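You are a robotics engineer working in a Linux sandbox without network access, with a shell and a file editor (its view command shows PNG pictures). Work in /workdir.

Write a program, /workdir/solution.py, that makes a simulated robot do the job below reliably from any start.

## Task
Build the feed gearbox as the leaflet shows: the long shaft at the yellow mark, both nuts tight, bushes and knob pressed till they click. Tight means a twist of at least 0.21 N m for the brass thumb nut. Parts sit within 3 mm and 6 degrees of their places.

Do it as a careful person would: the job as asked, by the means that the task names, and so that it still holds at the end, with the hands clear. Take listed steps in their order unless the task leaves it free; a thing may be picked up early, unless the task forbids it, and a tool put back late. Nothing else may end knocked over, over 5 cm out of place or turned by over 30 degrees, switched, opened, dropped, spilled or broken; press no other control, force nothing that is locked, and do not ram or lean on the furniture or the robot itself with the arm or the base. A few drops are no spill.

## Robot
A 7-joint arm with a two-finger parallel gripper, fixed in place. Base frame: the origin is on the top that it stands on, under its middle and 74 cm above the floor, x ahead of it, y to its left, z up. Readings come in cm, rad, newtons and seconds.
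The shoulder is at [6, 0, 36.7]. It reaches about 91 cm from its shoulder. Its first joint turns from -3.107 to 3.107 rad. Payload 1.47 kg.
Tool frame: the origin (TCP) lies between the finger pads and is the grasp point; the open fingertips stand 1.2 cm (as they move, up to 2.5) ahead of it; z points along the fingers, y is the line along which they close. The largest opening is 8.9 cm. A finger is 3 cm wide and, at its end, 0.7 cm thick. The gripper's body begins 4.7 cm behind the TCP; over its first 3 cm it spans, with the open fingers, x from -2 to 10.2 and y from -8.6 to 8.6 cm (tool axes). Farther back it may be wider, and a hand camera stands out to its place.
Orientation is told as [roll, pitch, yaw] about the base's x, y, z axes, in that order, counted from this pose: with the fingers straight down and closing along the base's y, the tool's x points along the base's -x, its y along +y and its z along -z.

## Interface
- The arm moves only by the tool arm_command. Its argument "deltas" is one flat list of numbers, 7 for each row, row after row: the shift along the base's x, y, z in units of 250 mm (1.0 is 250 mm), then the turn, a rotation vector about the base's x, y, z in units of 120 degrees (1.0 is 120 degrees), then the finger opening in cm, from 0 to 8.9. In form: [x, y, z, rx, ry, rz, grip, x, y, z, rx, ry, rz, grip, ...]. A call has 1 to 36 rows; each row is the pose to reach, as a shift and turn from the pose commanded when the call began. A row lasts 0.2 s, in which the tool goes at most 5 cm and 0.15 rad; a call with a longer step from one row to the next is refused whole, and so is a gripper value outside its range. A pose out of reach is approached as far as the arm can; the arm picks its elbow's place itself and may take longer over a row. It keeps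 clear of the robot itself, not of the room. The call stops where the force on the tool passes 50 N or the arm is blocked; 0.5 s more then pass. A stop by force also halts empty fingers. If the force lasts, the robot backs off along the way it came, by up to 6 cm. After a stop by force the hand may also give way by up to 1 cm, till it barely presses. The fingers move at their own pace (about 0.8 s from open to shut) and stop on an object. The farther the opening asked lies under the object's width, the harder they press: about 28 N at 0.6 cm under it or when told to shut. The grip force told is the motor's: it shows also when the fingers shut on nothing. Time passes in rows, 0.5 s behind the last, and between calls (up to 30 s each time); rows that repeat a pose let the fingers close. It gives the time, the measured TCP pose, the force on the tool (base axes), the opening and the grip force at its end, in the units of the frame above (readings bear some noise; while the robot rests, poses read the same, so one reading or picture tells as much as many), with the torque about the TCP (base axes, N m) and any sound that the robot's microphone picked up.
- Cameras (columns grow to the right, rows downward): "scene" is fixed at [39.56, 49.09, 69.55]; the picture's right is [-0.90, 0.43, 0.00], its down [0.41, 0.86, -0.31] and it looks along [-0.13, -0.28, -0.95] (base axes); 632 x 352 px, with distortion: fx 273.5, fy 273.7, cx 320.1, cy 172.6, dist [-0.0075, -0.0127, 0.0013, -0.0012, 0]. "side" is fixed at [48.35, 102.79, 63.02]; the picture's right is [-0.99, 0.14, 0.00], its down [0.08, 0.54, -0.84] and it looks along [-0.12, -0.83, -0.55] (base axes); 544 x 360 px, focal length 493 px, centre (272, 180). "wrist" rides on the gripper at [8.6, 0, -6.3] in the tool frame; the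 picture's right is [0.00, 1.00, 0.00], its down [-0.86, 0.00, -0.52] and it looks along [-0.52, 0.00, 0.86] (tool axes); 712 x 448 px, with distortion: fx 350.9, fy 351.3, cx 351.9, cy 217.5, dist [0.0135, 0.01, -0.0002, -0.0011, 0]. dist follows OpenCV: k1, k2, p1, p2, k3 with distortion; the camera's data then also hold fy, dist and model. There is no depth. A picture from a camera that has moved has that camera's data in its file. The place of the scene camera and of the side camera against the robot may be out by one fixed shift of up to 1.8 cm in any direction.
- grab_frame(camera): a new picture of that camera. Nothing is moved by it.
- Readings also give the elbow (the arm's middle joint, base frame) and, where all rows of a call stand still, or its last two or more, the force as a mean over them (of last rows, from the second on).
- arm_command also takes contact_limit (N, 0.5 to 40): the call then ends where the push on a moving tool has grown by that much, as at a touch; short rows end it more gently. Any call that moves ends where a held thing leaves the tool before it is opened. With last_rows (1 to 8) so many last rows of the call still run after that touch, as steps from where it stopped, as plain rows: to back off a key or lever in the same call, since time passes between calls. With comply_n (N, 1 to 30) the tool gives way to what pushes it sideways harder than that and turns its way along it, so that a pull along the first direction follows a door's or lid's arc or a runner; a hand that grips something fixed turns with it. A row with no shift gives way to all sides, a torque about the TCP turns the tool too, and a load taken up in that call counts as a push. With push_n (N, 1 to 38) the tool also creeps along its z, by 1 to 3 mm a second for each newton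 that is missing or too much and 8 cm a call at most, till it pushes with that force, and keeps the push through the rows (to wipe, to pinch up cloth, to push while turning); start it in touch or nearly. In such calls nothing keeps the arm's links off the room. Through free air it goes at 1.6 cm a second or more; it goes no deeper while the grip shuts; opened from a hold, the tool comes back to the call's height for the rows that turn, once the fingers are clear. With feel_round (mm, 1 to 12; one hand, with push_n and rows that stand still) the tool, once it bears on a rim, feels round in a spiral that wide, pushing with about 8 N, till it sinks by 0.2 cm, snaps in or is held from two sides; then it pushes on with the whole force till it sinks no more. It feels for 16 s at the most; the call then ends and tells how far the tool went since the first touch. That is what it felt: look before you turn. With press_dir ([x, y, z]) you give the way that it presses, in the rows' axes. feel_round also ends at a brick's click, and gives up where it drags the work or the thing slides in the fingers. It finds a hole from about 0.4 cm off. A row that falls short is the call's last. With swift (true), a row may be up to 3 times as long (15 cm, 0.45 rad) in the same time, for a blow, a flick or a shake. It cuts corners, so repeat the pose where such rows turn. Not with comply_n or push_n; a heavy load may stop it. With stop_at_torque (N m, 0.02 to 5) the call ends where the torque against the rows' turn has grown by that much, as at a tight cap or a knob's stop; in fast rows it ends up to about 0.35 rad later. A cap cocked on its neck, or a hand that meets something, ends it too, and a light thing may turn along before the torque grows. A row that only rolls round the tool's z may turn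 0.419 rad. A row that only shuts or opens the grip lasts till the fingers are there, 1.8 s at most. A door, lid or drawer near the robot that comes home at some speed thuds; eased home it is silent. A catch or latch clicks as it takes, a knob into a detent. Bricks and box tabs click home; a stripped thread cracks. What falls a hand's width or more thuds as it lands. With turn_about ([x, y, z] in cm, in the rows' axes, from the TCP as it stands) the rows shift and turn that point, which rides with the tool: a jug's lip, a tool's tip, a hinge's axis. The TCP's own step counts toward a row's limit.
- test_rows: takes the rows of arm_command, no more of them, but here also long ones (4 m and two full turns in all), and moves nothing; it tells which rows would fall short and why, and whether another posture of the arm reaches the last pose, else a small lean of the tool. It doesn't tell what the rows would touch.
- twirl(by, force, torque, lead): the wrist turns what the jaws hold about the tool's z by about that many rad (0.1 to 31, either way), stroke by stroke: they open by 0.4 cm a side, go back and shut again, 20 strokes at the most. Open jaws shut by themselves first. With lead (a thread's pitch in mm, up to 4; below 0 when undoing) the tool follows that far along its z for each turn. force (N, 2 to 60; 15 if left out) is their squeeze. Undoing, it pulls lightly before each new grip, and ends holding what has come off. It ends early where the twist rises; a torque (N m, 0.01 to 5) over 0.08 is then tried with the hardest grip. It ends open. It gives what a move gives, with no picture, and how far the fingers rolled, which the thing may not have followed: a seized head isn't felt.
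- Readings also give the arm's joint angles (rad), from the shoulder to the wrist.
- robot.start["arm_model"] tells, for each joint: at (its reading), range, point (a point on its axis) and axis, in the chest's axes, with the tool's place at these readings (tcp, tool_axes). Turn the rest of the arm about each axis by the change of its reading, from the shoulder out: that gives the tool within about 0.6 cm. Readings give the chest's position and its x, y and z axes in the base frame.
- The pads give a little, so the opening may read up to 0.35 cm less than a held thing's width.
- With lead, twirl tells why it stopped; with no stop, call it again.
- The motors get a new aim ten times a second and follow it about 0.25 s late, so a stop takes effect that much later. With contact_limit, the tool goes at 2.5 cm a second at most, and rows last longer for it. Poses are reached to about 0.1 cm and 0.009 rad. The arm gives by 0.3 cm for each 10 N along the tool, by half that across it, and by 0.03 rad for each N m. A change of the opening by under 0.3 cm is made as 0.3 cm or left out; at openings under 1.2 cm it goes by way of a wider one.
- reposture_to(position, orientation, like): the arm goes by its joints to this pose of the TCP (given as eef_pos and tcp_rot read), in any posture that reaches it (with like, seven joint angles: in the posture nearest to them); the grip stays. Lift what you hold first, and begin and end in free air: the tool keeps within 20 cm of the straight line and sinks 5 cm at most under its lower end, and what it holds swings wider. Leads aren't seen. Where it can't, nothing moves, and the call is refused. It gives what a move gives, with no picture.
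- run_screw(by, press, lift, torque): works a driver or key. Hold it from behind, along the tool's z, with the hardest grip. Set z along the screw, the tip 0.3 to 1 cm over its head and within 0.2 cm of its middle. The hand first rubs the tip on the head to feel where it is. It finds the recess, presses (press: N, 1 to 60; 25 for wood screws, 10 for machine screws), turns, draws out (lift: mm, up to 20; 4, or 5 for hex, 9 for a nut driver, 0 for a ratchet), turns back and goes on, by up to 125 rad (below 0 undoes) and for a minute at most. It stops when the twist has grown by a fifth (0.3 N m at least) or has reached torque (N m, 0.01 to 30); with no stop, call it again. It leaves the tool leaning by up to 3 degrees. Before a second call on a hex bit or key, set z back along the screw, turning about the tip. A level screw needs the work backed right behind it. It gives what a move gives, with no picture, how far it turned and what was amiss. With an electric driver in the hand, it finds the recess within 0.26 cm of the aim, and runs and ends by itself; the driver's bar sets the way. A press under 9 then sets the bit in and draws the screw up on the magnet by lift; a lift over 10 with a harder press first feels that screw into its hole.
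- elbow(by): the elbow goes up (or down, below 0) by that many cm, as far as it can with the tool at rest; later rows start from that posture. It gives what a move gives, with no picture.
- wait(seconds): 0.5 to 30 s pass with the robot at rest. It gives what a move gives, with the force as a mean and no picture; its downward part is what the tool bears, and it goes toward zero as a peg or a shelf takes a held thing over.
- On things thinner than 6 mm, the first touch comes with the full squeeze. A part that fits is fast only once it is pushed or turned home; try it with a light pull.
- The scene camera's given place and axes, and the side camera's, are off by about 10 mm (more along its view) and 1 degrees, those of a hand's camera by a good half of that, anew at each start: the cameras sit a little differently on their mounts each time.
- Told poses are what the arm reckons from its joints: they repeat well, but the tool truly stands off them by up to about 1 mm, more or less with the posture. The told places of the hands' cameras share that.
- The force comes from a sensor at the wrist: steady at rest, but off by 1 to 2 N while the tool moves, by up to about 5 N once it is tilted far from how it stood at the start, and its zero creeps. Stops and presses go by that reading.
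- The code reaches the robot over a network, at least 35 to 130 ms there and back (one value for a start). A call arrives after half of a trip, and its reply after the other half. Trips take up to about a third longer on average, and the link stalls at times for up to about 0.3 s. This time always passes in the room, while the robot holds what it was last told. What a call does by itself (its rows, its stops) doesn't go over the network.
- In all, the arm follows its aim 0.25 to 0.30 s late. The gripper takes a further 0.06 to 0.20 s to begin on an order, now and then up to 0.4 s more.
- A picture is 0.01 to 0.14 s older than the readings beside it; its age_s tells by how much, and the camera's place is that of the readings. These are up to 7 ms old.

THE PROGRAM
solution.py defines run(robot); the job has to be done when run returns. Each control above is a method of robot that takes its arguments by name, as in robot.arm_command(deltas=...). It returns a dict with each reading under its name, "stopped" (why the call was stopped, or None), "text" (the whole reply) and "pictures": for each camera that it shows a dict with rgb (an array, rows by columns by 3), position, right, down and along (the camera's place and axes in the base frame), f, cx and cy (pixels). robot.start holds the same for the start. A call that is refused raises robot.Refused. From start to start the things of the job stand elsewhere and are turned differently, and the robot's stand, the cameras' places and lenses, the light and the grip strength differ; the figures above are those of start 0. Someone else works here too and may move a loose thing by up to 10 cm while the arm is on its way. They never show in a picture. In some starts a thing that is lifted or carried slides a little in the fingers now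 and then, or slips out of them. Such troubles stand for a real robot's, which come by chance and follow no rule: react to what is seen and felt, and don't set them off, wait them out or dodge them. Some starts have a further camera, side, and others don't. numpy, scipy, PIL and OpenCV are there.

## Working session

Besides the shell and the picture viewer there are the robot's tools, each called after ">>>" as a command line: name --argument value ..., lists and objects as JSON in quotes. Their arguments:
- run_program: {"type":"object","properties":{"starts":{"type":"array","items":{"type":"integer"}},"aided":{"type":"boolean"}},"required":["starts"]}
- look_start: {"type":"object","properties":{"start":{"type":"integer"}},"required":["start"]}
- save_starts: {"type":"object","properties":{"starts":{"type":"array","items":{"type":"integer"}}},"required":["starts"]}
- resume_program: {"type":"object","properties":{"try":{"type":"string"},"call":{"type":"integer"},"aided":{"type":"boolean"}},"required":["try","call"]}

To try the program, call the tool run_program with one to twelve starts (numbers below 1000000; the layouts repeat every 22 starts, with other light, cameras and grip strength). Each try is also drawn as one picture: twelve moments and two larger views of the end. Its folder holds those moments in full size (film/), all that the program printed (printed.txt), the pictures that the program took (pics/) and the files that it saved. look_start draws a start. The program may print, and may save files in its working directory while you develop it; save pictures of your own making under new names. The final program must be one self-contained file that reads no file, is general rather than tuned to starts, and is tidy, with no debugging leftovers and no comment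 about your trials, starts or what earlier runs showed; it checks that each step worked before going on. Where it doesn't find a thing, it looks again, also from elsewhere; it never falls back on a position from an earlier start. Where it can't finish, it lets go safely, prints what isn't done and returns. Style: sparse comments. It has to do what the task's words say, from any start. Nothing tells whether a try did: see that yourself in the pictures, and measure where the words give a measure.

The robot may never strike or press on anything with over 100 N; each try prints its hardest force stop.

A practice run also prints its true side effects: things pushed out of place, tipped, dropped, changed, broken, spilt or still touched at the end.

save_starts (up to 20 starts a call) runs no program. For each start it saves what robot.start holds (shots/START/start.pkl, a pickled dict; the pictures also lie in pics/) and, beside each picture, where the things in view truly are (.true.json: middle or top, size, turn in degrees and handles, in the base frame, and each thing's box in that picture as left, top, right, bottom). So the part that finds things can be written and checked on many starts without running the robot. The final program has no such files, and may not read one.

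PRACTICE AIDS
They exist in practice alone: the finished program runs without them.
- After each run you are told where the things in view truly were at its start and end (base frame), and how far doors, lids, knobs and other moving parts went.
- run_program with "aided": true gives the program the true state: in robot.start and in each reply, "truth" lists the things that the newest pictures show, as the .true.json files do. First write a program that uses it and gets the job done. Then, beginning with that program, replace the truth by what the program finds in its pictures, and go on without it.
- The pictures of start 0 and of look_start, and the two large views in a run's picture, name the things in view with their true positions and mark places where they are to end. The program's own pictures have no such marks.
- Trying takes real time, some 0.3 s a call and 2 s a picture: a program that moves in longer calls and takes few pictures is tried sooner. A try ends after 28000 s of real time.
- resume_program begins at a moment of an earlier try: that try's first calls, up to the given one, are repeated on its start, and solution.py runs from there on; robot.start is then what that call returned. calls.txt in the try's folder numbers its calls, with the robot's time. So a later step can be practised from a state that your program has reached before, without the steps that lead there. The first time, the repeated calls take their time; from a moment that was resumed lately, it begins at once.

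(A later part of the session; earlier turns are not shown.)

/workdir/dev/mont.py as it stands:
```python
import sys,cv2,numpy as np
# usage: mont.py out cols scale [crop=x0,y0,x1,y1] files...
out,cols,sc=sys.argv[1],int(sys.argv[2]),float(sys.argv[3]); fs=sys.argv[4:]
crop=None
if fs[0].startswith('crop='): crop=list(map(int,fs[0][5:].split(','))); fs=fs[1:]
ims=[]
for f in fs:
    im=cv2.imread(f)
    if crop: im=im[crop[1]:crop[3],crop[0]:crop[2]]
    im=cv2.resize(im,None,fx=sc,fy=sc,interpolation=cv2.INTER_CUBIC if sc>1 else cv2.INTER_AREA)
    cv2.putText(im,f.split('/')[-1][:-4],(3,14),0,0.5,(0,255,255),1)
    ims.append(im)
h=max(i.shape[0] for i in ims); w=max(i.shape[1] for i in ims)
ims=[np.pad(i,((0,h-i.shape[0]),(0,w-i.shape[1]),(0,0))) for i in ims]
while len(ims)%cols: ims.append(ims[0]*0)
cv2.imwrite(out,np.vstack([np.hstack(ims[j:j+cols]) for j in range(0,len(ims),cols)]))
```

```bash
cd /workdir && cat > dev/base0.py <<'EOF'
import math, pickle
import numpy as np, cv2
from scipy.spatial.transform import Rotation as Rot
R0 = np.diag([-1.0, 1.0, -1.0])
d=math.radians
def rot(rv): return Rot.from_rotvec(rv).as_matrix()
def rvec(R): return Rot.from_matrix(R).as_rotvec()
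def Rz(a): return rot([0,0,a])
def toR(rpy): return Rot.from_euler('xyz', rpy).as_matrix() @ R0
def ori(yaw,tilt=0): return Rz(yaw)@rot([0,tilt,0])@R0
def wrap(a): return (a+math.pi)%(2*math.pi)-math.pi
def azim(p): return math.atan2(p[1],p[0]-6)
class Arm:
    def __init__(s, robot):
        s.r = robot; s.last = robot.start; s.grip = 8.9; s.shots=[]; s.cp=s.p; s.cR=s.R
    @property
    def p(s): return np.array(s.last['eef_pos'], float)
    @property
    def R(s): return toR(s.last['tcp_rot'])
    def send(s, poses, quiet=False, **kw):
        for k in range(0,len(poses),36):
            rows=[]
            for p,R in poses[k:k+36]:
                rows += list((p-s.cp)/25)+list(rvec(R@s.cR.T)/(2*math.pi/3))+[s.grip]
            s.last = s.r.arm_command(deltas=[float(x) for x in rows], **kw)
            s.cp,s.cR=p,R
            e=s.p-p; w=rvec(s.R@R.T)
            print('go', np.round(p,2), 'err', e.round(2), w.round(3), 'F', s.last['force'], 'w',s.last['gripper_width'], 'q',s.last['joint angles'],s.last['stopped'])
            if s.last['stopped'] or np.linalg.norm(e)>.5 or kw:
                print('    ',' | '.join(l for l in s.last['text'].split('\n') if not l.startswith(('chest','elbow','joint angles'))))
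                s.cp,s.cR=s.p,s.R
                return False
        return True
    def go(s, p=None, R=None, grip=None, step=4.5, hold=1, **kw):
        p0, Ra = s.cp, s.cR
        p = p0 if p is None else np.array(p, float); R = Ra if R is None else R
        if grip is not None: s.grip = grip
        dd = p-p0; w = rvec(R@Ra.T)
        n = max(1, int(math.ceil(max(np.linalg.norm(dd)/step, np.linalg.norm(w)/0.14))))
        return s.send([(p0+dd*i/n, rot(w*i/n)@Ra) for i in list(range(1,n+1))+[n]*hold], **kw)
    def travel(s,p,yaw,tilt=0,hold=1):
        p=np.array(p,float); p0=s.cp
        y0=math.atan2(-s.cR[0,1],s.cR[1,1]); w0=rvec(s.cR@ori(y0).T); w0=Rz(-y0)@w0
        a0,a1=azim(p0),azim(p); q7=s.last['joint angles'][6]
        s0=q7+wrap(a0-y0-math.pi-q7); s1=wrap(a1-yaw-math.pi)
        r0,r1=math.hypot(p0[0]-6,p0[1]),math.hypot(p[0]-6,p[1])
        def at(t):
            a=a0+(a1-a0)*t; r=r0+(r1-r0)*t
            return np.array([6+r*math.cos(a),r*math.sin(a),p0[2]+(p[2]-p0[2])*t]), Rz(a-(s0+(s1-s0)*t)-math.pi)@rot(w0*(1-t)+np.array([0,tilt,0])*t)@R0
        n=1
        while True:
            ps=[at(i/n) for i in range(n+1)]
            if all(np.linalg.norm(b[0]-a[0])<4.5 and np.linalg.norm(rvec(b[1]@a[1].T))<.14 for a,b in zip(ps,ps[1:])): break
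            n+=1
        return s.send(ps[1:]+ps[-1:]*hold)
    def shot(s, cam='wrist', tag=''):
        r = s.r.grab_frame(camera=cam)
        s.shots.append(dict(p=s.p, R=s.R, pic=r['pictures'][cam], cam=cam, tag=tag, w=s.last['gripper_width']))
        s.save()
        return r
    def save(s): pickle.dump(s.shots, open('shots.pkl','wb'))
def look_pose(target, dist, heading, pitch):
    a = np.array([math.cos(heading)*math.cos(pitch), math.sin(heading)*math.cos(pitch), -math.sin(pitch)])
    tilt = pitch-math.radians(58.86)
    cam = np.array(target)-a*dist
    return cam - ori(heading,tilt)@np.array([8.6,0,-6.3]), heading, tilt
EOF
cat dev/base0.py > solution.py && cat >> solution.py <<'EOF'
def run(robot):
    a = Arm(robot)
    H=np.array([40.1,23.6,3.2])
    for h,pit,dist in [(-45,59,22),(-45,80,24),(-45,40,24),(-90,59,24),(-135,59,24),(-135,40,26),(180,59,24),(135,59,22),(135,40,24),(135,80,22),(90,59,22)]:
        a.travel(*look_pose(H,dist,d(h),d(pit))); a.shot()
    a.travel([45,35,20],d(135))
    for t,h,pit,dist in [([62.2,33.2,5],135,35,17),([62.2,33.2,5],135,59,17),([57.7,38.2,1.2],-45,30,15),([48.3,35.8,.8],-135,35,16),([48.3,35.8,.8],-135,75,16),([32.4,33.4,.5],110,75,18),([22,18,1],-135,35,17),([37.9,7.8,.8],-90,80,18),([28.6,-.3,2],-45,35,16)]:
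        p,y,t=look_pose(t,dist,d(h),d(pit)); a.travel(p+[0,0,10],y,t);a.go(p); a.shot(); a.go(p+[0,0,10])
    a.travel([45,45,15],d(-135))
    for w in [8.9,6,3,1.5,0]:
        a.go([45,45,3.3],grip=w,hold=6); a.shot()
        a.go([45,45,0.5],contact_limit=3,step=0.2)
        a.go([45,45,3.3])
    print(robot.test_rows(deltas=[2,0,0,0,0,0,8]))
EOF
```

```text
(no output)
```

>>> run_program --starts '[0]' --aided true

```text
start 0: the program ran to its end; ended at 112 s after 81 calls; force stops 0; side effects: none; picture: runs/004_start0/film.png
truly, at the start (base frame, cm): long gear shaft middle [62.2, 33.2, 5.1], turned -135.0 degrees; shaft washer middle [32.5, 3.5, 2.1], turned -135.0 degrees; short gear shaft middle [65.6, 36.6, 4.0], turned -135.0 degrees; shaft washer middle [28.6, -0.3, 2.1], turned -135.0 degrees; short gear shaft middle [58.8, 29.9, 4.0], turned -135.0 degrees; shaft washer middle [24.7, -4.2, 2.1], turned -135.0 degrees; small gear middle [26.5, 18.8, 0.8], turned -117.0 degrees; large gear middle [18.2, 5.5, 0.8], turned -172.0 degrees; small gear middle [48.3, 35.8, 0.8], turned 136.0 degrees; large gear middle [37.9, 7.8, 0.8], turned -36.0 degrees; gear spacer middle [44.4, 19.3, 0.8], turned -43.0 degrees; gear spacer middle [54.4, 17.6, 0.8], turned 134.0 degrees; gear bridge middle [32.4, 33.4, 0.5], turned -162.0 degrees; flanged bush middle [68.9, 46.2, 1.2], turned 105.0 degrees; flanged bush middle [57.7, 38.2, 1.2], turned -163.0 degrees; flanged bush middle [48.9, 23.5, 1.2], turned 72.0 degrees
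truly, at the end (base frame, cm): long gear shaft middle [62.2, 33.2, 5.1], turned -135.0 degrees; shaft washer middle [32.5, 3.5, 2.1], turned -135.0 degrees; short gear shaft middle [65.6, 36.6, 4.0], turned -135.0 degrees; shaft washer middle [28.6, -0.3, 2.1], turned -135.0 degrees; short gear shaft middle [58.8, 29.9, 4.0], turned -135.0 degrees; shaft washer middle [24.7, -4.2, 2.1], turned -135.0 degrees; small gear middle [26.5, 18.8, 0.8], turned -117.0 degrees; large gear middle [18.2, 5.5, 0.8], turned -172.0 degrees; small gear middle [48.3, 35.8, 0.8], turned 136.0 degrees; large gear middle [37.9, 7.8, 0.8], turned -36.0 degrees; gear spacer middle [44.4, 19.3, 0.8], turned -43.0 degrees; gear spacer middle [54.4, 17.6, 0.8], turned 134.0 degrees; gear bridge middle [32.4, 33.4, 0.5], turned -162.0 degrees; flanged bush middle [68.9, 46.2, 1.2], turned 105.0 degrees; flanged bush middle [57.7, 38.2, 1.2], turned -163.0 degrees; flanged bush middle [48.9, 23.5, 1.2], turned 72.0 degrees
2] w 0.0 q [1.225, 0.944, -0.428, 1.627, 0.553, 0.698, -0.264] None
{'stopped': None, 'text': 'would fall short: row 1 (row 1: the arm is stretched; short by 32.6 cm and 0.0 rad; no clear posture reaches the last pose from here)', 'would fall short': 'row 1 (row 1: the arm is stretched; short by 32.6 cm and 0.0 rad; no clear posture reaches the last pose from here)', 'truth': [{'name': 'long gear shaft', 'centre': [62.2, 33.2, 5.1], 'size': [1.1, 1.3, 9.0], 'yaw': -135.0, 'tilt': 0, 'foot_top_z': [0.6, 9.6]}, {'name': 'shaft washer', 'centre': [32.5, 3.5, 2.1], 'size': [2.4, 2.4, 0.4], 'yaw': -135.0, 'tilt': 0, 'foot_top_z': [1.9, 2.3]}, {'name': 'short gear shaft', 'centre': [65.6, 36.6, 4.0], 'size': [1.1, 1.3, 6.9], 'yaw': -135.0, 'tilt': 0, 'foot_top_z': [0.6, 7.5]}, {'name':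 'shaft washer', 'centre': [28.6, -0.3, 2.1], 'size': [2.4, 2.4, 0.4], 'yaw': -135.0, 'tilt': 0, 'foot_top_z': [1.9, 2.3]}, {'name': 'short gear shaft', 'centre': [58.8, 29.9, 4.0], 'size': [1.1, 1.3, 6.9], 'yaw': -135.0, 'tilt': 0, 'foot_top_z': [0.6, 7.5]}, {'name': 'shaft washer', 'centre': [24.7, -4.2, 2.1], 'size': [2.4, 2.4, 0.4], 'yaw': -135.0, 'tilt': 0, 'foot_top_z': [1.9, 2.3]}, {'name': 'small gear', 'centre': [26.5, 18.8, 0.8], 'size': [3.4, 3.4, 1.6], 'yaw': -117.0, 'tilt': 0, 'foot_top_z': [0.0, 1.6]}, {'name': 'large gear', 'centre': [18.2, 5.5, 0.8], 'size': [5.4, 5.4, 1.6], 'yaw': -172.0, 'tilt': 0, 'foot_top_z': [0.0, 1.6]}, {'name': 'small gear', 'centre': [48.3, 35.8, 0.8], 'size': [3.4, 3.4, 1.6], 'yaw': 136.0, 'tilt': 0, 'foot_top_z': [0.0, 1.6]}, {'name': 'large gear', 'centre': [37.9, 7.8, 0.8], 'size': [5.4, 5.4, 1.6], 'yaw': -36.0, 'tilt': 0, 'foot_top_z': [0.0, 1.6]}, {'name': 'gear spacer', 'centre': [44.4, 19.3, 0.8], 'size': [2.0, 2.0, 1.6], 'yaw': -43.0, 'tilt': 0, 'foot_top_z': [0.0, 1.6]}, {'name': 'gear spacer', 'centre': [54.4, 17.6, 0.8], 'size': [2.0, 2.0, 1.6], 'yaw': 134.0, 'tilt': 0, 'foot_top_z': [0.0, 1.6]}, {'name': 'gear bridge', 'centre': [32.4, 33.4, 0.5], 'size': [20.0, 3.0, 1.0], 'yaw': -162.0, 'tilt': 0, 'foot_top_z': [0.0, 1.0]}, {'name': 'flanged bush', 'centre': [68.9, 46.2, 1.2], 'size': [2.4, 2.4, 2.3], 'yaw': 105.0, 'tilt': 0, 'foot_top_z': [0.0, 2.3]}, {'name': 'flanged bush', 'centre': [57.7, 38.2, 1.2], 'size': [2.4, 2.4, 2.3], 'yaw': -163.0, 'tilt': 0, 'foot_top_z': [0.0, 2.3]}, {'name': 'flanged bush', 'centre': [48.9, 23.5, 1.2], 'size': [2.4, 2.4, 2.3], 'yaw': 72.0, 'tilt': 0, 'foot_top_z': [0.0, 2.3]}], 'pictures': {}}
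```

```bash
cd /workdir; cut -c1-420 runs/004_start0/printed.txt | sed 's/  */ /g'
```

```text
go [38.16 25.54 15.74] err [ 0. -0.05 0. ] [-0.001 0.005 0.001] F [0.1, -0.3, -0.2] w 8.87 q [0.888, 0.12, -0.216, 2.459, 0.058, 0.571, -1.731] None
go [41.22 22.48 17.86] err [ 0.06 -0.04 0. ] [-0.003 0.001 0.002] F [0.4, -0.2, -0.6] w 8.87 q [0.654, 0.178, -0.237, 2.293, 0.501, 0.883, -2.304] None
go [34.29 29.41 15.45] err [-0. -0.02 -0.04] [-0.003 -0.003 0. ] F [-0.1, -0.1, 0.3] w 8.87 q [1.096, 0.161, -0.168, 2.419, -0.499, 0.675, -1.018] None
go [40.1 27.38 17.45] err [ 0.04 -0.05 0.01] [ 0.002 -0. -0.002] F [0.0, -0.1, -0.1] w 8.87 q [0.887, 0.147, -0.211, 2.356, 0.054, 0.641, -0.935] None
go [42.77 26.27 17.45] err [ 0.03 -0.06 0.03] [0.002 0.001 0. ] F [0.0, -0.3, -0.4] w 8.87 q [0.99, 0.197, -0.37, 2.302, 0.12, 0.656, -0.255] None
go [46.99 30.49 16.73] err [ 0.04 -0.01 -0.05] [ 0.002 0.001 -0. ] F [-0.2, 0.1, 0.3] w 8.87 q [0.925, 0.606, -0.326, 1.679, 0.141, 1.215, -0.234] None
go [43.88 23.6 17.45] err [ 0. -0.05 -0.01] [ 0. -0.003 0.002] F [0.3, 0.0, -0.2] w 8.87 q [1.049, 0.19, -0.49, 2.325, 0.145, 0.651, 0.45] None
go [42.04 21.66 15.74] err [-0.01 -0.03 -0.03] [0. 0. 0.004] F [0.2, 0.0, -0.4] w 8.87 q [1.192, 0.178, -0.637, 2.424, 0.188, 0.581, 1.185] None
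go [45.91 17.79 15.45] err [ 0.03 -0.03 0.01] [-0.003 0.001 -0.001] F [0.2, -0.7, -0.5] w 8.87 q [0.845, 0.339, -0.562, 2.196, 0.599, 0.918, 0.648] None
go [38.74 24.96 15.89] err [ 0.02 0.04 -0.01] [ 0.002 -0.001 0.001] F [-0.1, 0.2, 0.5] w 8.87 q [1.548, 0.187, -0.759, 2.452, -0.436, 0.6, 1.948] None
go [40.1 20.85 15.74] err [ 0. -0.09 -0.01] [-0.001 0.002 0. ] F [-0.1, -0.1, -0.1] w 8.87 q [1.368, 0.126, -0.806, 2.498, 0.168, 0.565, 1.995] None
go [45. 35. 20.] err [ 0.02 -0. -0.04] [-0.001 -0.001 0.003] F [-0.1, -0.2, -0.2] w 8.87 q [1.23, 0.387, -0.534, 1.988, 0.262, 0.833, 1.332] None
go [64.68 30.72 22.47] err [0.01 0. 0.03] [-0.002 -0.002 0.002] F [0.4, -0.3, -0.8] w 8.87 q [0.497, 1.014, -0.342, 0.841, 0.648, 1.55, 0.974] None
go [64.68 30.72 12.47] err [0.02 0. 0. ] [0.003 0.001 0.001] F [0.2, -0.7, -0.2] w 8.87 q [0.501, 1.124, -0.307, 0.925, 0.667, 1.374, 0.899] None
go [64.68 30.72 22.47] err [ 0.02 -0.01 0.04] [0.003 0.001 0.001] F [0.2, -0.3, -0.5] w 8.87 q [0.482, 1.011, -0.307, 0.841, 0.623, 1.545, 0.981] None
go [62.32 33.08 23.25] err [0.05 0. 0.04] [ 0.003 -0.003 -0.003] F [0.4, 0.3, 0.3] w 8.87 q [0.894, 0.799, -0.564, 1.264, 0.422, 1.192, 1.103] None
go [62.32 33.08 13.25] err [ 0.01 -0.08 -0.01] [ 0.002 -0.001 -0.003] F [0.1, -0.1, -0.4] w 8.87 q [0.871, 0.923, -0.499, 1.34, 0.471, 0.995, 1.073] None
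go [62.32 33.08 23.25] err [-0. -0.01 0.02] [ 0.003 -0.003 -0.003] F [-0.1, 0.2, -0.3] w 8.87 q [0.876, 0.789, -0.534, 1.269, 0.4, 1.183, 1.115] None
go [55.99 39.91 17.33] err [-0. 0.02 0.01] [ 0.002 -0.003 0.002] F [-0.1, 0.9, 0.7] w 8.87 q [0.99, 0.78, -0.225, 1.44, -0.417, 0.995, -1.29] None
go [55.99 39.91 7.33] err [ 0.02 -0.03 0.01] [ 0. -0.002 0.001] F [0.2, 0.4, 0.6] w 8.87 q [0.97, 0.969, -0.215, 1.41, -0.442, 0.853, -1.204] None
go [55.99 39.91 17.33] err [-0. -0.04 -0.01] [ 0.002 -0.003 0.002] F [-0.2, 0.5, 0.9] w 8.87 q [0.993, 0.782, -0.229, 1.442, -0.414, 0.993, -1.292] None
go [50.2 37.7 17.69] err [0.03 0.01 0.05] [ 0.001 0.005 -0.002] F [-0.1, 0.0, 0.0] w 8.87 q [0.862, 0.953, -0.269, 1.04, 0.171, 1.59, -0.161] None
go [50.2 37.7 7.69] err [-0.01 -0.03 -0.09] [ 0. 0.006 -0.002] F [-0.3, 0.4, 0.4] w 8.87 q [0.871, 1.105, -0.276, 1.066, 0.215, 1.419, -0.173] None
go [50.2 37.7 17.69] err [0.01 0.06 0.08] [ 0.001 0.002 -0.001] F [0.2, 0.1, 0.4] w 8.87 q [0.871, 0.949, -0.281, 1.049, 0.176, 1.585, -0.164] None
go [46.63 34.13 17.81] err [ 0.02 -0.04 -0.03] [-0. -0.002 0.002] F [0.0, -0.3, 0.0] w 8.87 q [1.016, 0.3, -0.305, 2.251, 0.314, 0.333, -0.333] None
go [46.63 34.13 7.81] err [ 0. -0.06 -0.01] [-0. -0.002 0.002] F [0.1, -0.1, -0.1] w 8.87 q [0.836, 0.559, -0.08, 2.217, 0.485, 0.098, -0.492] None
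go [46.63 34.13 17.81] err [ 0.01 -0.04 0.06] [-0. -0.002 0.002] F [0.1, -0.2, 0.0] w 8.87 q [1.002, 0.297, -0.291, 2.253, 0.3, 0.333, -0.323] None
go [31.77 35.14 19.44] err [ 0. -0.02 0.01] [ 0.002 -0.003 0.004] F [-0.1, 0.0, 0.4] w 8.87 q [2.012, 0.374, -1.019, 2.185, 0.113, 0.929, 2.14] None
go [31.77 35.14 9.44] err [ 0.02 -0.06 -0.05] [ 0.001 -0.002 -0.003] F [-0.1, 0.4, 0.3] w 8.87 q [1.833, 0.618, -0.798, 2.203, 0.344, 0.71, 2.03] None
go [31.77 35.14 19.44] err [ 0.05 -0.05 -0. ] [ 0.004 -0.002 -0.002] F [0.0, -0.1, 0.4] w 8.87 q [2.011, 0.375, -1.019, 2.183, 0.119, 0.93, 2.142] None
go [24.48 20.48 18.47] err [ 0.04 -0.01 0.01] [-0.003 0.003 0.001] F [0.0, 0.5, 0.2] w 8.87 q [2.299, -0.536, -1.466, 2.51, -0.49, 1.208, 0.478] None
go [24.48 20.48 8.47] err [ 0.01 -0.03 0.01] [-0.003 0.003 -0.001] F [-0.1, -0.2, 0.6] w 8.87 q [2.744, -0.623, -2.019, 2.519, -0.709, 0.953, 0.581] None
go [24.48 20.48 18.47] err [ 0.03 -0.03 -0.02] [-0.002 0.002 0. ] F [-0.1, 0.2, 0.2] w 8.87 q [2.285, -0.499, -1.456, 2.515, -0.461, 1.19, 0.452] None
go [37.9 5.18 19.55] err [ 0.05 -0.05 -0.03] [ 0.003 0.003 -0.001] F [0.4, -0.2, -0.5] w 8.87 q [1.302, -1.264, -1.447, 2.667, -1.035, 1.096, -0.846] None
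go [37.9 5.18 9.55] err [-0.01 -0.02 -0.08] [-0.002 0. -0. ] F [0.4, -0.2, -0.4] w 8.87 q [1.433, -1.26, -1.831, 2.648, -1.363, 0.901, -0.805] None
go [37.9 5.18 19.55] err [ 0. -0.02 -0.02] [-0.002 -0.002 -0.001] F [0.1, -0.3, -0.5] w 8.87 q [1.3, -1.258, -1.443, 2.67, -1.037, 1.091, -0.848] None
go [26.7 1.6 18.89] err [ 2.34 1.53 -0.09] [ 0.077 0.081 -0.094] F [0.1, 0.0, 0.3] w 8.87 q [1.389, -1.431, -1.119, 3.016, -1.354, 1.662, -0.99] stopped in row 8: the arm was blocked (upper arm on something outside); the commanded pose is now the measured one
 clock: 75.9 | eef_pos: [29.04, 3.13, 18.8] | tcp_rot: [-0.009, -0.305, -0.876] | force: [0.1, 0.0, 0.3] | wrist_torque: [0.01, 0.02, -0.02] | gripper_width: 8.87 | grip_force: 0.2 | joints allow a turn about the tool's z of: [4.887, -2.094] | the upper arm leant on something, up to 71 N | hardest press of base, trunk or arm so far: 71 N | stops so far: 1 | stopped in row 8: the arm was blocked (upper arm on some
go [26.7 1.6 8.89] err [0.27 0.25 0.2 ] [ 0.001 -0.001 0.004] F [-0.3, 0.3, 0.3] w 8.87 q [1.311, -1.281, -1.67, 3.115, -1.915, 1.463, -0.934] stopped in row 4: the arm was blocked (forearm on something outside); the commanded pose is now the measured one
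 clock: 77.4 | eef_pos: [26.97, 1.85, 9.09] | tcp_rot: [-0.007, -0.305, -0.873] | force: [-0.3, 0.3, 0.3] | wrist_torque: [-0.03, -0.02, -0.02] | gripper_width: 8.87 | grip_force: 0.1 | joints allow a turn about the tool's z of: [4.189, -2.269] | the forearm leant on something, up to 67 N | hardest press of base, trunk or arm so far: 71 N | stops so far: 2 | stopped in row 4: the arm was blocked (forearm on somet
go [26.7 1.6 18.89] err [ 0.33 0.25 -8.58] [-0.009 -0.003 0.012] F [0.0, 0.2, 0.5] w 8.87 q [1.286, -1.187, -1.546, 3.122, -1.803, 1.372, -0.937] stopped in row 2: the arm was blocked (forearm on something outside); the commanded pose is now the measured one
 clock: 79.2 | eef_pos: [27.03, 1.85, 10.31] | tcp_rot: [-0.011, -0.314, -0.86] | force: [0.0, 0.2, 0.5] | wrist_torque: [-0.01, 0.01, -0.03] | gripper_width: 8.87 | grip_force: 0.1 | joints allow a turn about the tool's z of: [3.84, -2.094] | the forearm leant on something, up to 49 N | hardest press of base, trunk or arm so far: 71 N | stops so far: 3 | stopped in row 2: the arm was blocked (forearm on somethin
go [45. 45. 15.] err [-0. 0.04 -0.03] [ 0. 0.003 -0.002] F [0.1, 0.0, -0.1] w 8.87 q [1.321, 0.724, -0.567, 1.663, 0.475, 0.897, -0.218] None
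go [45. 45. 3.3] err [ 0. -0.06 -0.03] [ 0. 0.003 -0.002] F [0.1, -0.2, -0.1] w 8.87 q [1.244, 0.951, -0.454, 1.623, 0.586, 0.707, -0.283] None
go [45. 45. 0.5] err [0.05 0.01 0.75] [-0.001 0.001 -0.002] F [0.0, 0.1, 0.3] w 8.87 q [1.227, 0.998, -0.431, 1.599, 0.593, 0.681, -0.284] stopped in row 13: the force on the tool changed by as much as was asked; the commanded pose now lies on the row's line, as far along as the tool got
 clock: 89.7 | eef_pos: [45.05, 45.01, 1.25] | tcp_rot: [0.0, -0.002, -2.358] | force: [0.0, 0.1, 0.3] | wrist_torque: [-0.03, -0.02, -0.01] | gripper_width: 8.87 | grip_force: 0.1 | joints allow a turn about the tool's z of: [3.491, -3.665] | hardest press of base, trunk or arm so far: 71 N | stops so far: 3 | stopped in row 13: the force on the tool changed by as much as was asked; the commanded pose now lies o
go [45. 45. 3.3] err [-0.03 -0.08 -0.02] [ 0.001 0.001 -0. ] F [0.4, -0.1, -0.1] w 8.87 q [1.239, 0.948, -0.447, 1.625, 0.576, 0.703, -0.276] None
go [45. 45. 3.3] err [-0.02 -0.08 -0.03] [ 0.001 0.001 -0. ] F [0.3, 0.0, 0.1] w 6.0 q [1.239, 0.948, -0.447, 1.625, 0.576, 0.703, -0.276] None
go [45. 45. 0.5] err [ 0.03 -0.01 1.63] [0. 0. 0.] F [-0.3, -0.1, 0.9] w 6.0 q [1.229, 0.976, -0.433, 1.609, 0.579, 0.689, -0.276] stopped in row 8: the force on the tool changed by as much as was asked; the commanded pose now lies on the row's line, as far along as the tool got
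 clock: 95.4 | eef_pos: [45.03, 44.99, 2.13] | tcp_rot: [0.0, -0.002, -2.358] | force: [-0.3, -0.1, 0.9] | wrist_torque: [-0.01, -0.01, -0.02] | gripper_width: 6.0 | grip_force: 0.2 | joints allow a turn about the tool's z of: [3.491, -3.665] | hardest press of base, trunk or arm so far: 71 N | stops so far: 3 | stopped in row 8: the force on the tool changed by as much as was asked; the commanded pose now lies o
go [45. 45. 3.3] err [-0.08 -0.06 -0.02] [ 0.001 0.001 -0. ] F [0.1, 0.1, 0.0] w 6.0 q [1.236, 0.946, -0.44, 1.627, 0.569, 0.702, -0.272] None
go [45. 45. 3.3] err [-0.09 -0.06 -0.03] [ 0.001 0.001 -0. ] F [0.2, 0.1, 0.1] w 2.99 q [1.236, 0.946, -0.44, 1.628, 0.569, 0.702, -0.272] None
go [45. 45. 0.5] err [-0.04 0.02 2.02] [0. 0. 0.] F [-0.2, -0.3, 0.6] w 2.99 q [1.229, 0.965, -0.431, 1.616, 0.571, 0.691, -0.271] stopped in row 6: the force on the tool changed by as much as was asked; the commanded pose now lies on the row's line, as far along as the tool got
 clock: 100.8 | eef_pos: [44.96, 45.02, 2.52] | tcp_rot: [0.0, -0.002, -2.358] | force: [-0.2, -0.3, 0.6] | wrist_torque: [0.02, -0.03, -0.01] | gripper_width: 2.99 | grip_force: 0.0 | joints allow a turn about the tool's z of: [3.491, -3.665] | hardest press of base, trunk or arm so far: 71 N | stops so far: 3 | stopped in row 6: the force on the tool changed by as much as was asked; the commanded pose now lies 
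go [45. 45. 3.3] err [-0.06 -0.02 0.02] [ 0.001 0.001 -0. ] F [0.0, -0.2, -0.1] w 2.99 q [1.232, 0.944, -0.436, 1.627, 0.564, 0.702, -0.269] None
go [45. 45. 3.3] err [-0.05 -0.03 0.01] [ 0.001 0.001 -0. ] F [-0.2, -0.3, -0.1] w 1.48 q [1.232, 0.944, -0.436, 1.627, 0.564, 0.702, -0.269] None
go [45. 45. 0.5] err [ 0.02 -0.01 2.02] [ 0.001 0.001 -0. ] F [0.1, -0.2, 0.5] w 1.48 q [1.223, 0.963, -0.428, 1.614, 0.565, 0.691, -0.269] stopped in row 6: the force on the tool changed by as much as was asked; the commanded pose now lies on the row's line, as far along as the tool got
 clock: 106.0 | eef_pos: [45.02, 44.99, 2.52] | tcp_rot: [-0.002, -0.002, -2.358] | force: [0.1, -0.2, 0.5] | wrist_torque: [0.04, 0.01, -0.01] | gripper_width: 1.48 | grip_force: 0.1 | joints allow a turn about the tool's z of: [3.491, -3.665] | hardest press of base, trunk or arm so far: 71 N | stops so far: 3 | stopped in row 6: the force on the tool changed by as much as was asked; the commanded pose now lies
go [45. 45. 3.3] err [-0.04 -0.05 -0.03] [0. 0. 0.] F [0.1, -0.3, -0.1] w 1.48 q [1.229, 0.946, -0.433, 1.625, 0.559, 0.7, -0.267] None
go [45. 45. 3.3] err [-0.03 -0.05 -0.03] [0. 0. 0.] F [0.1, -0.2, -0.1] w 0.0 q [1.229, 0.946, -0.433, 1.625, 0.559, 0.7, -0.267] None
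go [45. 45. 0.5] err [ 0.02 -0.01 1.92] [0. 0. 0.] F [0.0, -0.4, 0.8] w 0.0 q [1.22, 0.963, -0.422, 1.614, 0.56, 0.689, -0.267] stopped in row 7: the force on the tool changed by as much as was asked; the commanded pose now lies on the row's line, as far along as the tool got
 clock: 111.2 | eef_pos: [45.02, 44.99, 2.42] | tcp_rot: [-0.002, -0.002, -2.358] | force: [0.0, -0.4, 0.8] | wrist_torque: [0.04, 0.02, -0.01] | gripper_width: 0.0 | grip_force: 22.8 | joints allow a turn about the tool's z of: [3.491, -3.665] | hardest press of base, trunk or arm so far: 71 N | stops so far: 3 | stopped in row 7: the force on the tool changed by as much as was asked; the commanded pose now lies
go [45. 45. 3.3] err [-0.04 -0.05 -0.04] [-0.001 0.001 -0. ] F [0.1, -0.1, -0.2] w 0.0 q [1.225, 0.944, -0.428, 1.627, 0.553, 0.698, -0.264] None
{'stopped': None, 'text': 'would fall short: row 1 (row 1: the arm is stretched; short by 32.6 cm and 0.0 rad; no clear posture reaches the last pose from here)', 'would fall short': 'row 1 (row 1: the arm is stretched; short by 32.6 cm and 0.0 rad; no clear posture reaches the last pose from here)', 'truth': [{'name': 'long gear shaft', 'centre': [62.2, 33.2, 5.1], 'size': [1.1, 1.3, 9.0], 'yaw': -135.0, 'tilt': 0, 
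```

```bash
cd /workdir; cat > dev/shots.py <<'EOF'
import sys,pickle,cv2,os
s=pickle.load(open(sys.argv[1]+'/shots.pkl','rb'))
os.makedirs('v/s',exist_ok=True)
for f in os.listdir('v/s'): os.remove('v/s/'+f)
for i,x in enumerate(s): cv2.imwrite(f'v/s/{i:02d}.png',x['pic']['rgb'][...,::-1])
print(len(s))
EOF
python3 dev/shots.py runs/004_start0; python3 dev/mont.py v/a.png 2 2.2 crop=176,110,536,350 v/s/1[1-5].png v/s/17.png
```

```text
25
```

View /workdir/v/a.png

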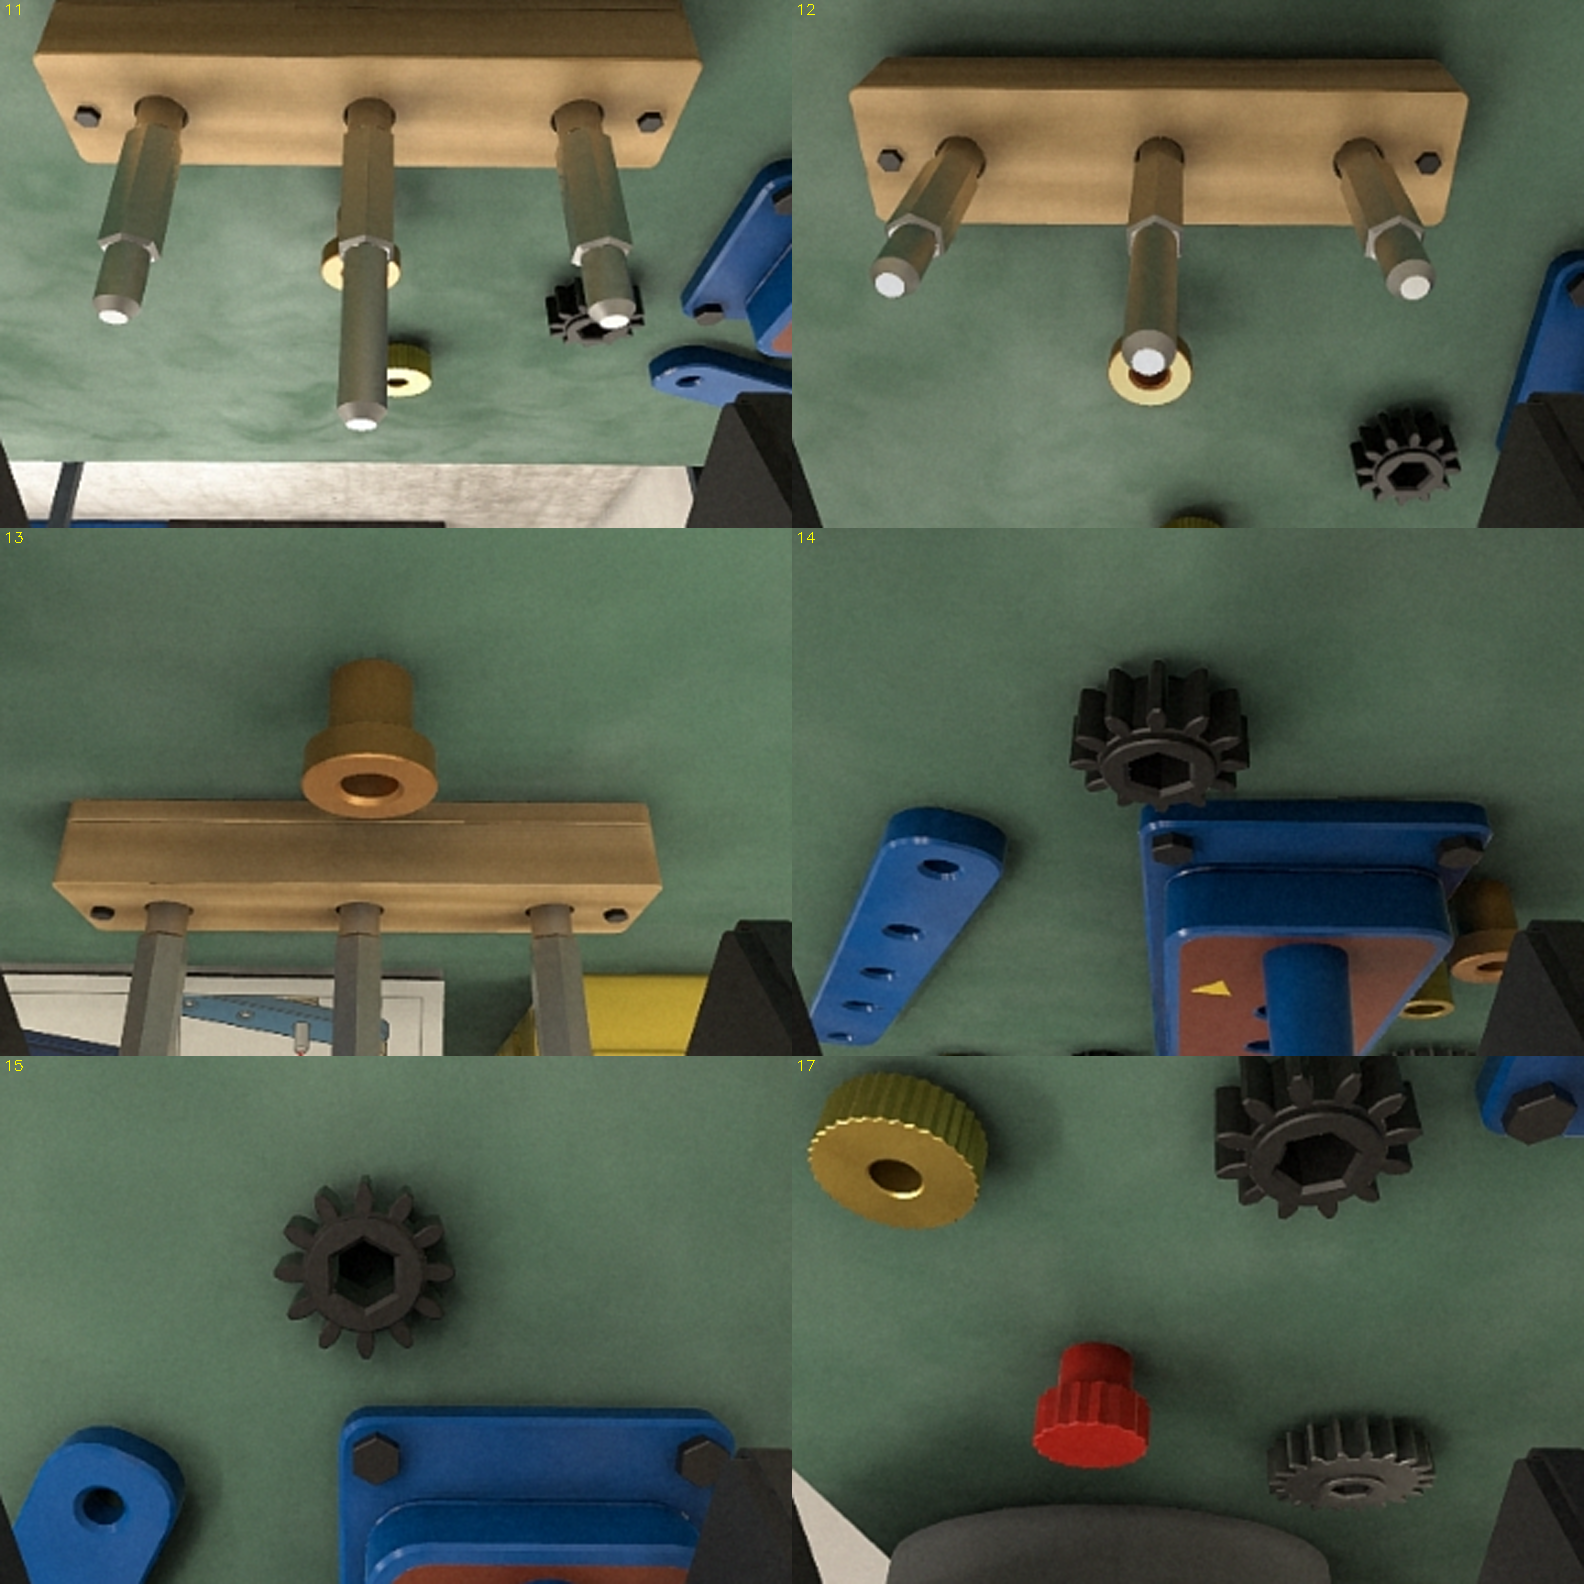

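View /workdir/runs/004_start0/film.png

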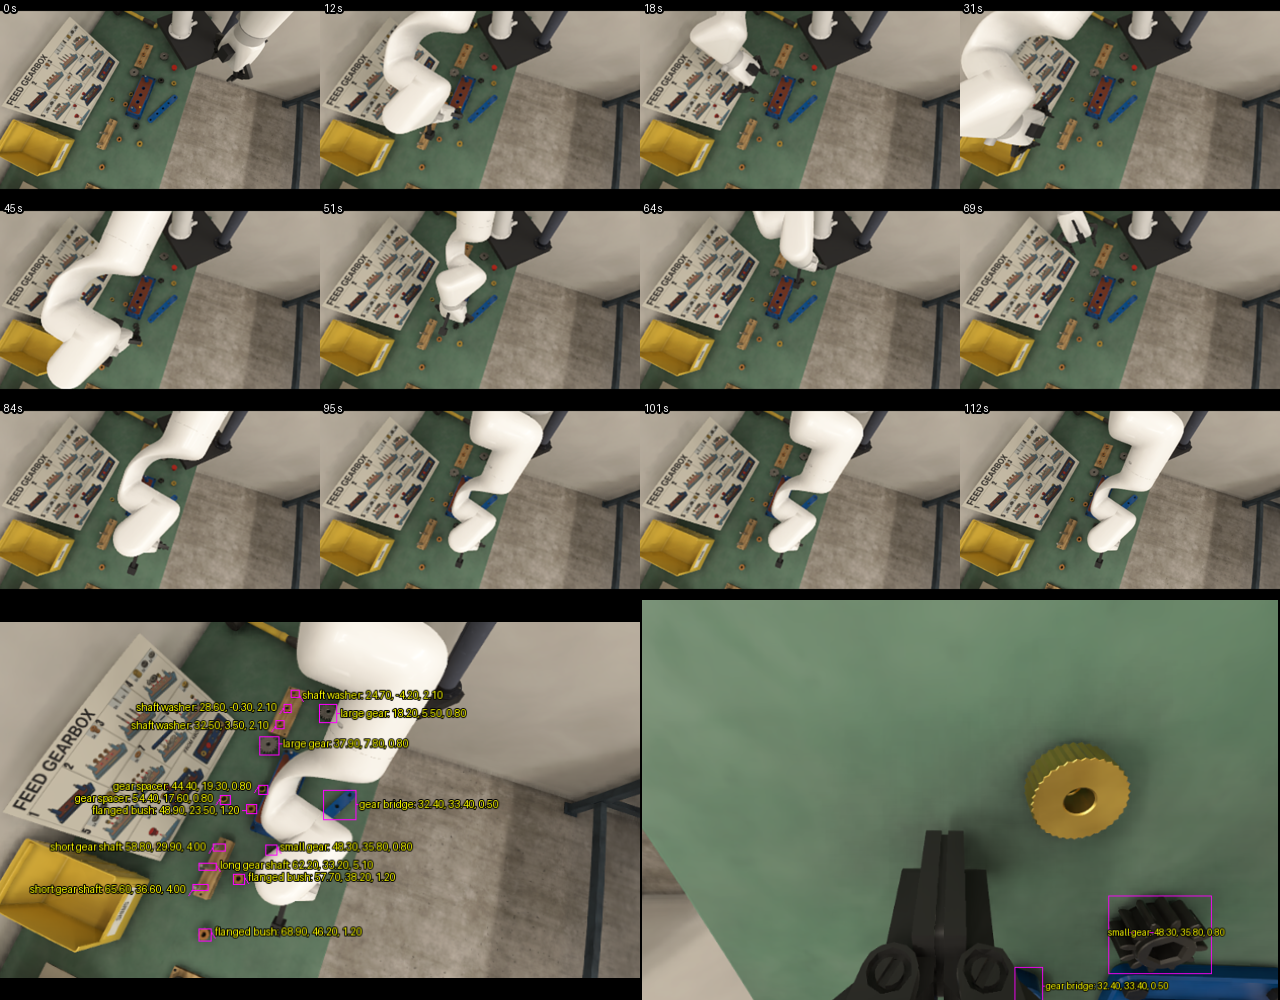

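```bash
cd /workdir; cat > dev/geo0.py <<'EOF'
import pickle,numpy as np,cv2,math
from scipy.optimize import least_squares
from scipy.ndimage import map_coordinates
from scipy.spatial.transform import Rotation as Rot
def rot(rv): return Rot.from_rotvec(rv).as_matrix()
class View:
    def __init__(s,pic):
        s.rgb=pic['rgb'].astype(np.float32); s.pos=np.array(pic['position'],float)
        A=np.array([pic['right'],pic['down'],pic['along']],float).T
        u,_,vt=np.linalg.svd(A); s.A=u@vt
        s.f=np.array([pic['f'],pic.get('fy',pic['f'])]); s.c=np.array([pic['cx'],pic['cy']]); s.dist=np.array(pic.get('dist',[0]*5),float)
    def pose(s,m): return s.pos+s.A@m[:3], s.A@rot(m[3:6])
    def proj(s,P,m):
        o,A=s.pose(m); Q=(np.asarray(P)-o)@A
        x,y=Q[...,0]/Q[...,2],Q[...,1]/Q[...,2]; k1,k2,p1,p2,k3=s.dist; r=x*x+y*y; g=1+r*(k1+r*(k2+r*k3))
        return np.stack([x*g+2*p1*x*y+p2*(r+2*x*x), y*g+p1*(r+2*y*y)+2*p2*x*y],-1)*s.f+s.c
    def back(s,uv,z,m):
        o,A=s.pose(m); K=np.array([[s.f[0],0,s.c[0]],[0,s.f[1],s.c[1]],[0,0,1]])
        xy=cv2.undistortPoints(np.array(uv,float).reshape(-1,1,2),K,s.dist)[:,0]
        D=np.c_[xy,np.ones(len(xy))]@A.T
        return o+D*((z-o[2])/D[:,2])[:,None]
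def samp(im,uv): return map_coordinates(im,[uv[...,1],uv[...,0]],order=1,mode='nearest')
EOF
cat > dev/t1.py <<'EOF'
import sys; sys.path.insert(0,'dev')
from geo0 import *
S=pickle.load(open('runs/004_start0/shots.pkl','rb'))
V=[View(s['pic']) for s in S]
obs=[]
def red(v):
    r,g,b=cv2.split(v.rgb); return (r-b)/(r+g+b+20)
for i,v in enumerate(V[:11]):
    r,g,b=cv2.split(v.rgb)
    m=((r>1.25*g)&(r>1.25*b)).astype(np.uint8)
    n,l,st,_=cv2.connectedComponentsWithStats(m); k=1+np.argmax(st[1:,4]); m=(l==k).astype(np.uint8)
    cs,h=cv2.findContours(m,cv2.RETR_CCOMP,cv2.CHAIN_APPROX_NONE)
    out=[]
    for c,hh in zip(cs,h[0]):
        if hh[3]>=0 and len(c)>20:
            P=v.back(c[:,0],3.2,np.zeros(6)); M=cv2.moments(P[:,:2].astype(np.float32)); cx,cy=M['m10']/M['m00'],M['m01']/M['m00']
            out.append((cx,cy,math.sqrt(M['m00']/math.pi)))
    print(i,np.round(sorted(out),2).tolist())
    for cx,cy,rr in out:
        if .8<rr<1.1:
            k=round(((cx-40)+(cy-23.6))/2**.5/4)
            if abs(k)<=1: obs.append((i,k,v.proj(np.array([cx,cy,3.2]),np.zeros(6))))
def res(x):
    return np.concatenate([V[i].proj(np.array([x[6]+k*x[10]*math.cos(x[9]),x[7]+k*x[10]*math.sin(x[9]),x[8]]),x[:6])-uv for i,k,uv in obs])
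r=least_squares(res,[0]*6+[40,23.6,3.2,.785,4],loss='soft_l1'); print(r.x.round(4), res(r.x).reshape(-1,2).round(1).tolist())
np.save('dev/x0.npy',r.x)
EOF
python3 dev/t1.py
```

```text
0 [[36.07, 19.94, 1.0], [38.89, 22.73, 1.0], [41.71, 25.5, 1.0], [41.75, 28.59, 0.44]]
1 [[36.25, 19.67, 1.02], [39.09, 22.49, 1.02], [41.96, 25.3, 1.02], [41.99, 28.45, 0.46]]
2 [[35.74, 20.43, 0.99], [38.5, 23.14, 0.98], [41.28, 25.85, 0.99], [41.32, 28.84, 0.43]]
3 [[36.66, 20.53, 1.0], [39.47, 23.3, 1.0], [42.29, 26.07, 1.0], [42.3, 29.17, 0.46]]
4 [[37.49, 20.5, 1.0], [40.3, 23.27, 1.0], [43.11, 29.13, 0.45], [43.11, 26.05, 1.0], [45.96, 28.81, 1.45]]
5 [[37.96, 20.99, 0.98], [40.67, 23.68, 0.98], [43.41, 29.42, 0.45], [44.85, 27.73, 2.19]]
6 [[38.03, 19.95, 1.01], [40.84, 22.73, 1.0], [43.66, 25.52, 1.01], [43.66, 28.62, 0.47]]
7 [[38.03, 19.11, 1.01], [40.84, 21.89, 1.02], [43.67, 24.66, 1.02], [43.69, 27.75, 0.48]]
8 [[38.44, 18.84, 1.03], [43.89, 24.29, 1.15]]
9 [[37.75, 19.3, 1.01], [40.6, 22.12, 1.01], [43.47, 24.95, 1.02], [43.49, 28.09, 0.47]]
10 [[37.44, 18.55, 1.0], [40.27, 21.33, 1.01], [43.08, 24.11, 1.05], [43.12, 27.2, 0.56]]
[ 4.05600e-01  4.57500e-01  1.00630e+00 -3.40000e-03 -1.00000e-04
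 -5.80000e-03  3.98708e+01  2.23081e+01  2.59940e+00  7.84500e-01
  3.96280e+00] [[0.0, -0.0], [-0.1, 0.1], [0.0, 0.0], [-0.1, 0.1], [-0.0, 0.2], [-0.1, 0.1], [0.1, -0.1], [0.3, -0.0], [0.2, -0.0], [-0.1, -0.1], [0.0, -0.1], [-0.0, -0.1], [-0.3, -0.0], [-0.3, -0.0], [-0.3, -0.0], [-0.2, 0.2], [-0.1, -0.1], [0.3, -0.0], [0.3, -0.1], [0.3, -0.1], [-0.1, 0.3], [-0.1, 0.2], [-0.1, 0.3], [0.0, -0.1], [0.1, -0.1], [0.0, -0.2], [0.1, -0.2], [-0.0, -0.1], [0.0, -0.0], [-0.1, 0.0]]
```

```bash
cd /workdir; cat > dev/t2.py <<'EOF'
import sys; sys.path.insert(0,'dev')
from geo0 import *
S=pickle.load(open('runs/004_start0/shots.pkl','rb'))
V=[View(s['pic']) for s in S]
x=np.load('dev/x0.npy'); m=x[:6]
def H(P,x):
    c,s=math.cos(x[9]),math.sin(x[9]); P=np.asarray(P,float)
    return np.stack([x[6]+c*P[...,0]-s*P[...,1],x[7]+s*P[...,0]+c*P[...,1],P[...,2]],-1)
def ortho(v,z,m,x,sc=60,w=13,h=5):
    X,Y=np.meshgrid(np.arange(-w*sc,w*sc)/sc,-np.arange(-h*sc,h*sc)/sc)
    uv=v.proj(H(np.stack([X,Y,X*0+z],-1),x),m).astype(np.float32)
    im=cv2.remap(v.rgb,uv[...,0],uv[...,1],cv2.INTER_CUBIC).clip(0,255).astype(np.uint8)[...,::-1].copy()
    for k in range(-w,w+1): cv2.line(im,((k+w)*sc,0),((k+w)*sc,8),(255,255,255)); cv2.putText(im,str(k),((k+w)*sc-5,22),0,.4,(255,255,255))
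    for k in range(-h,h+1): cv2.line(im,(0,(k+h)*sc),(8,(k+h)*sc),(255,255,255)); cv2.putText(im,str(-k),(10,(k+h)*sc+4),0,.4,(255,255,255))
    return im
if __name__=='__main__':
    cv2.imwrite('v/a.png',np.vstack([ortho(V[1],2.6,m,x),ortho(V[9],0.6,m,x)]))
EOF
python3 dev/t2.py
```

```text
(no output)
```

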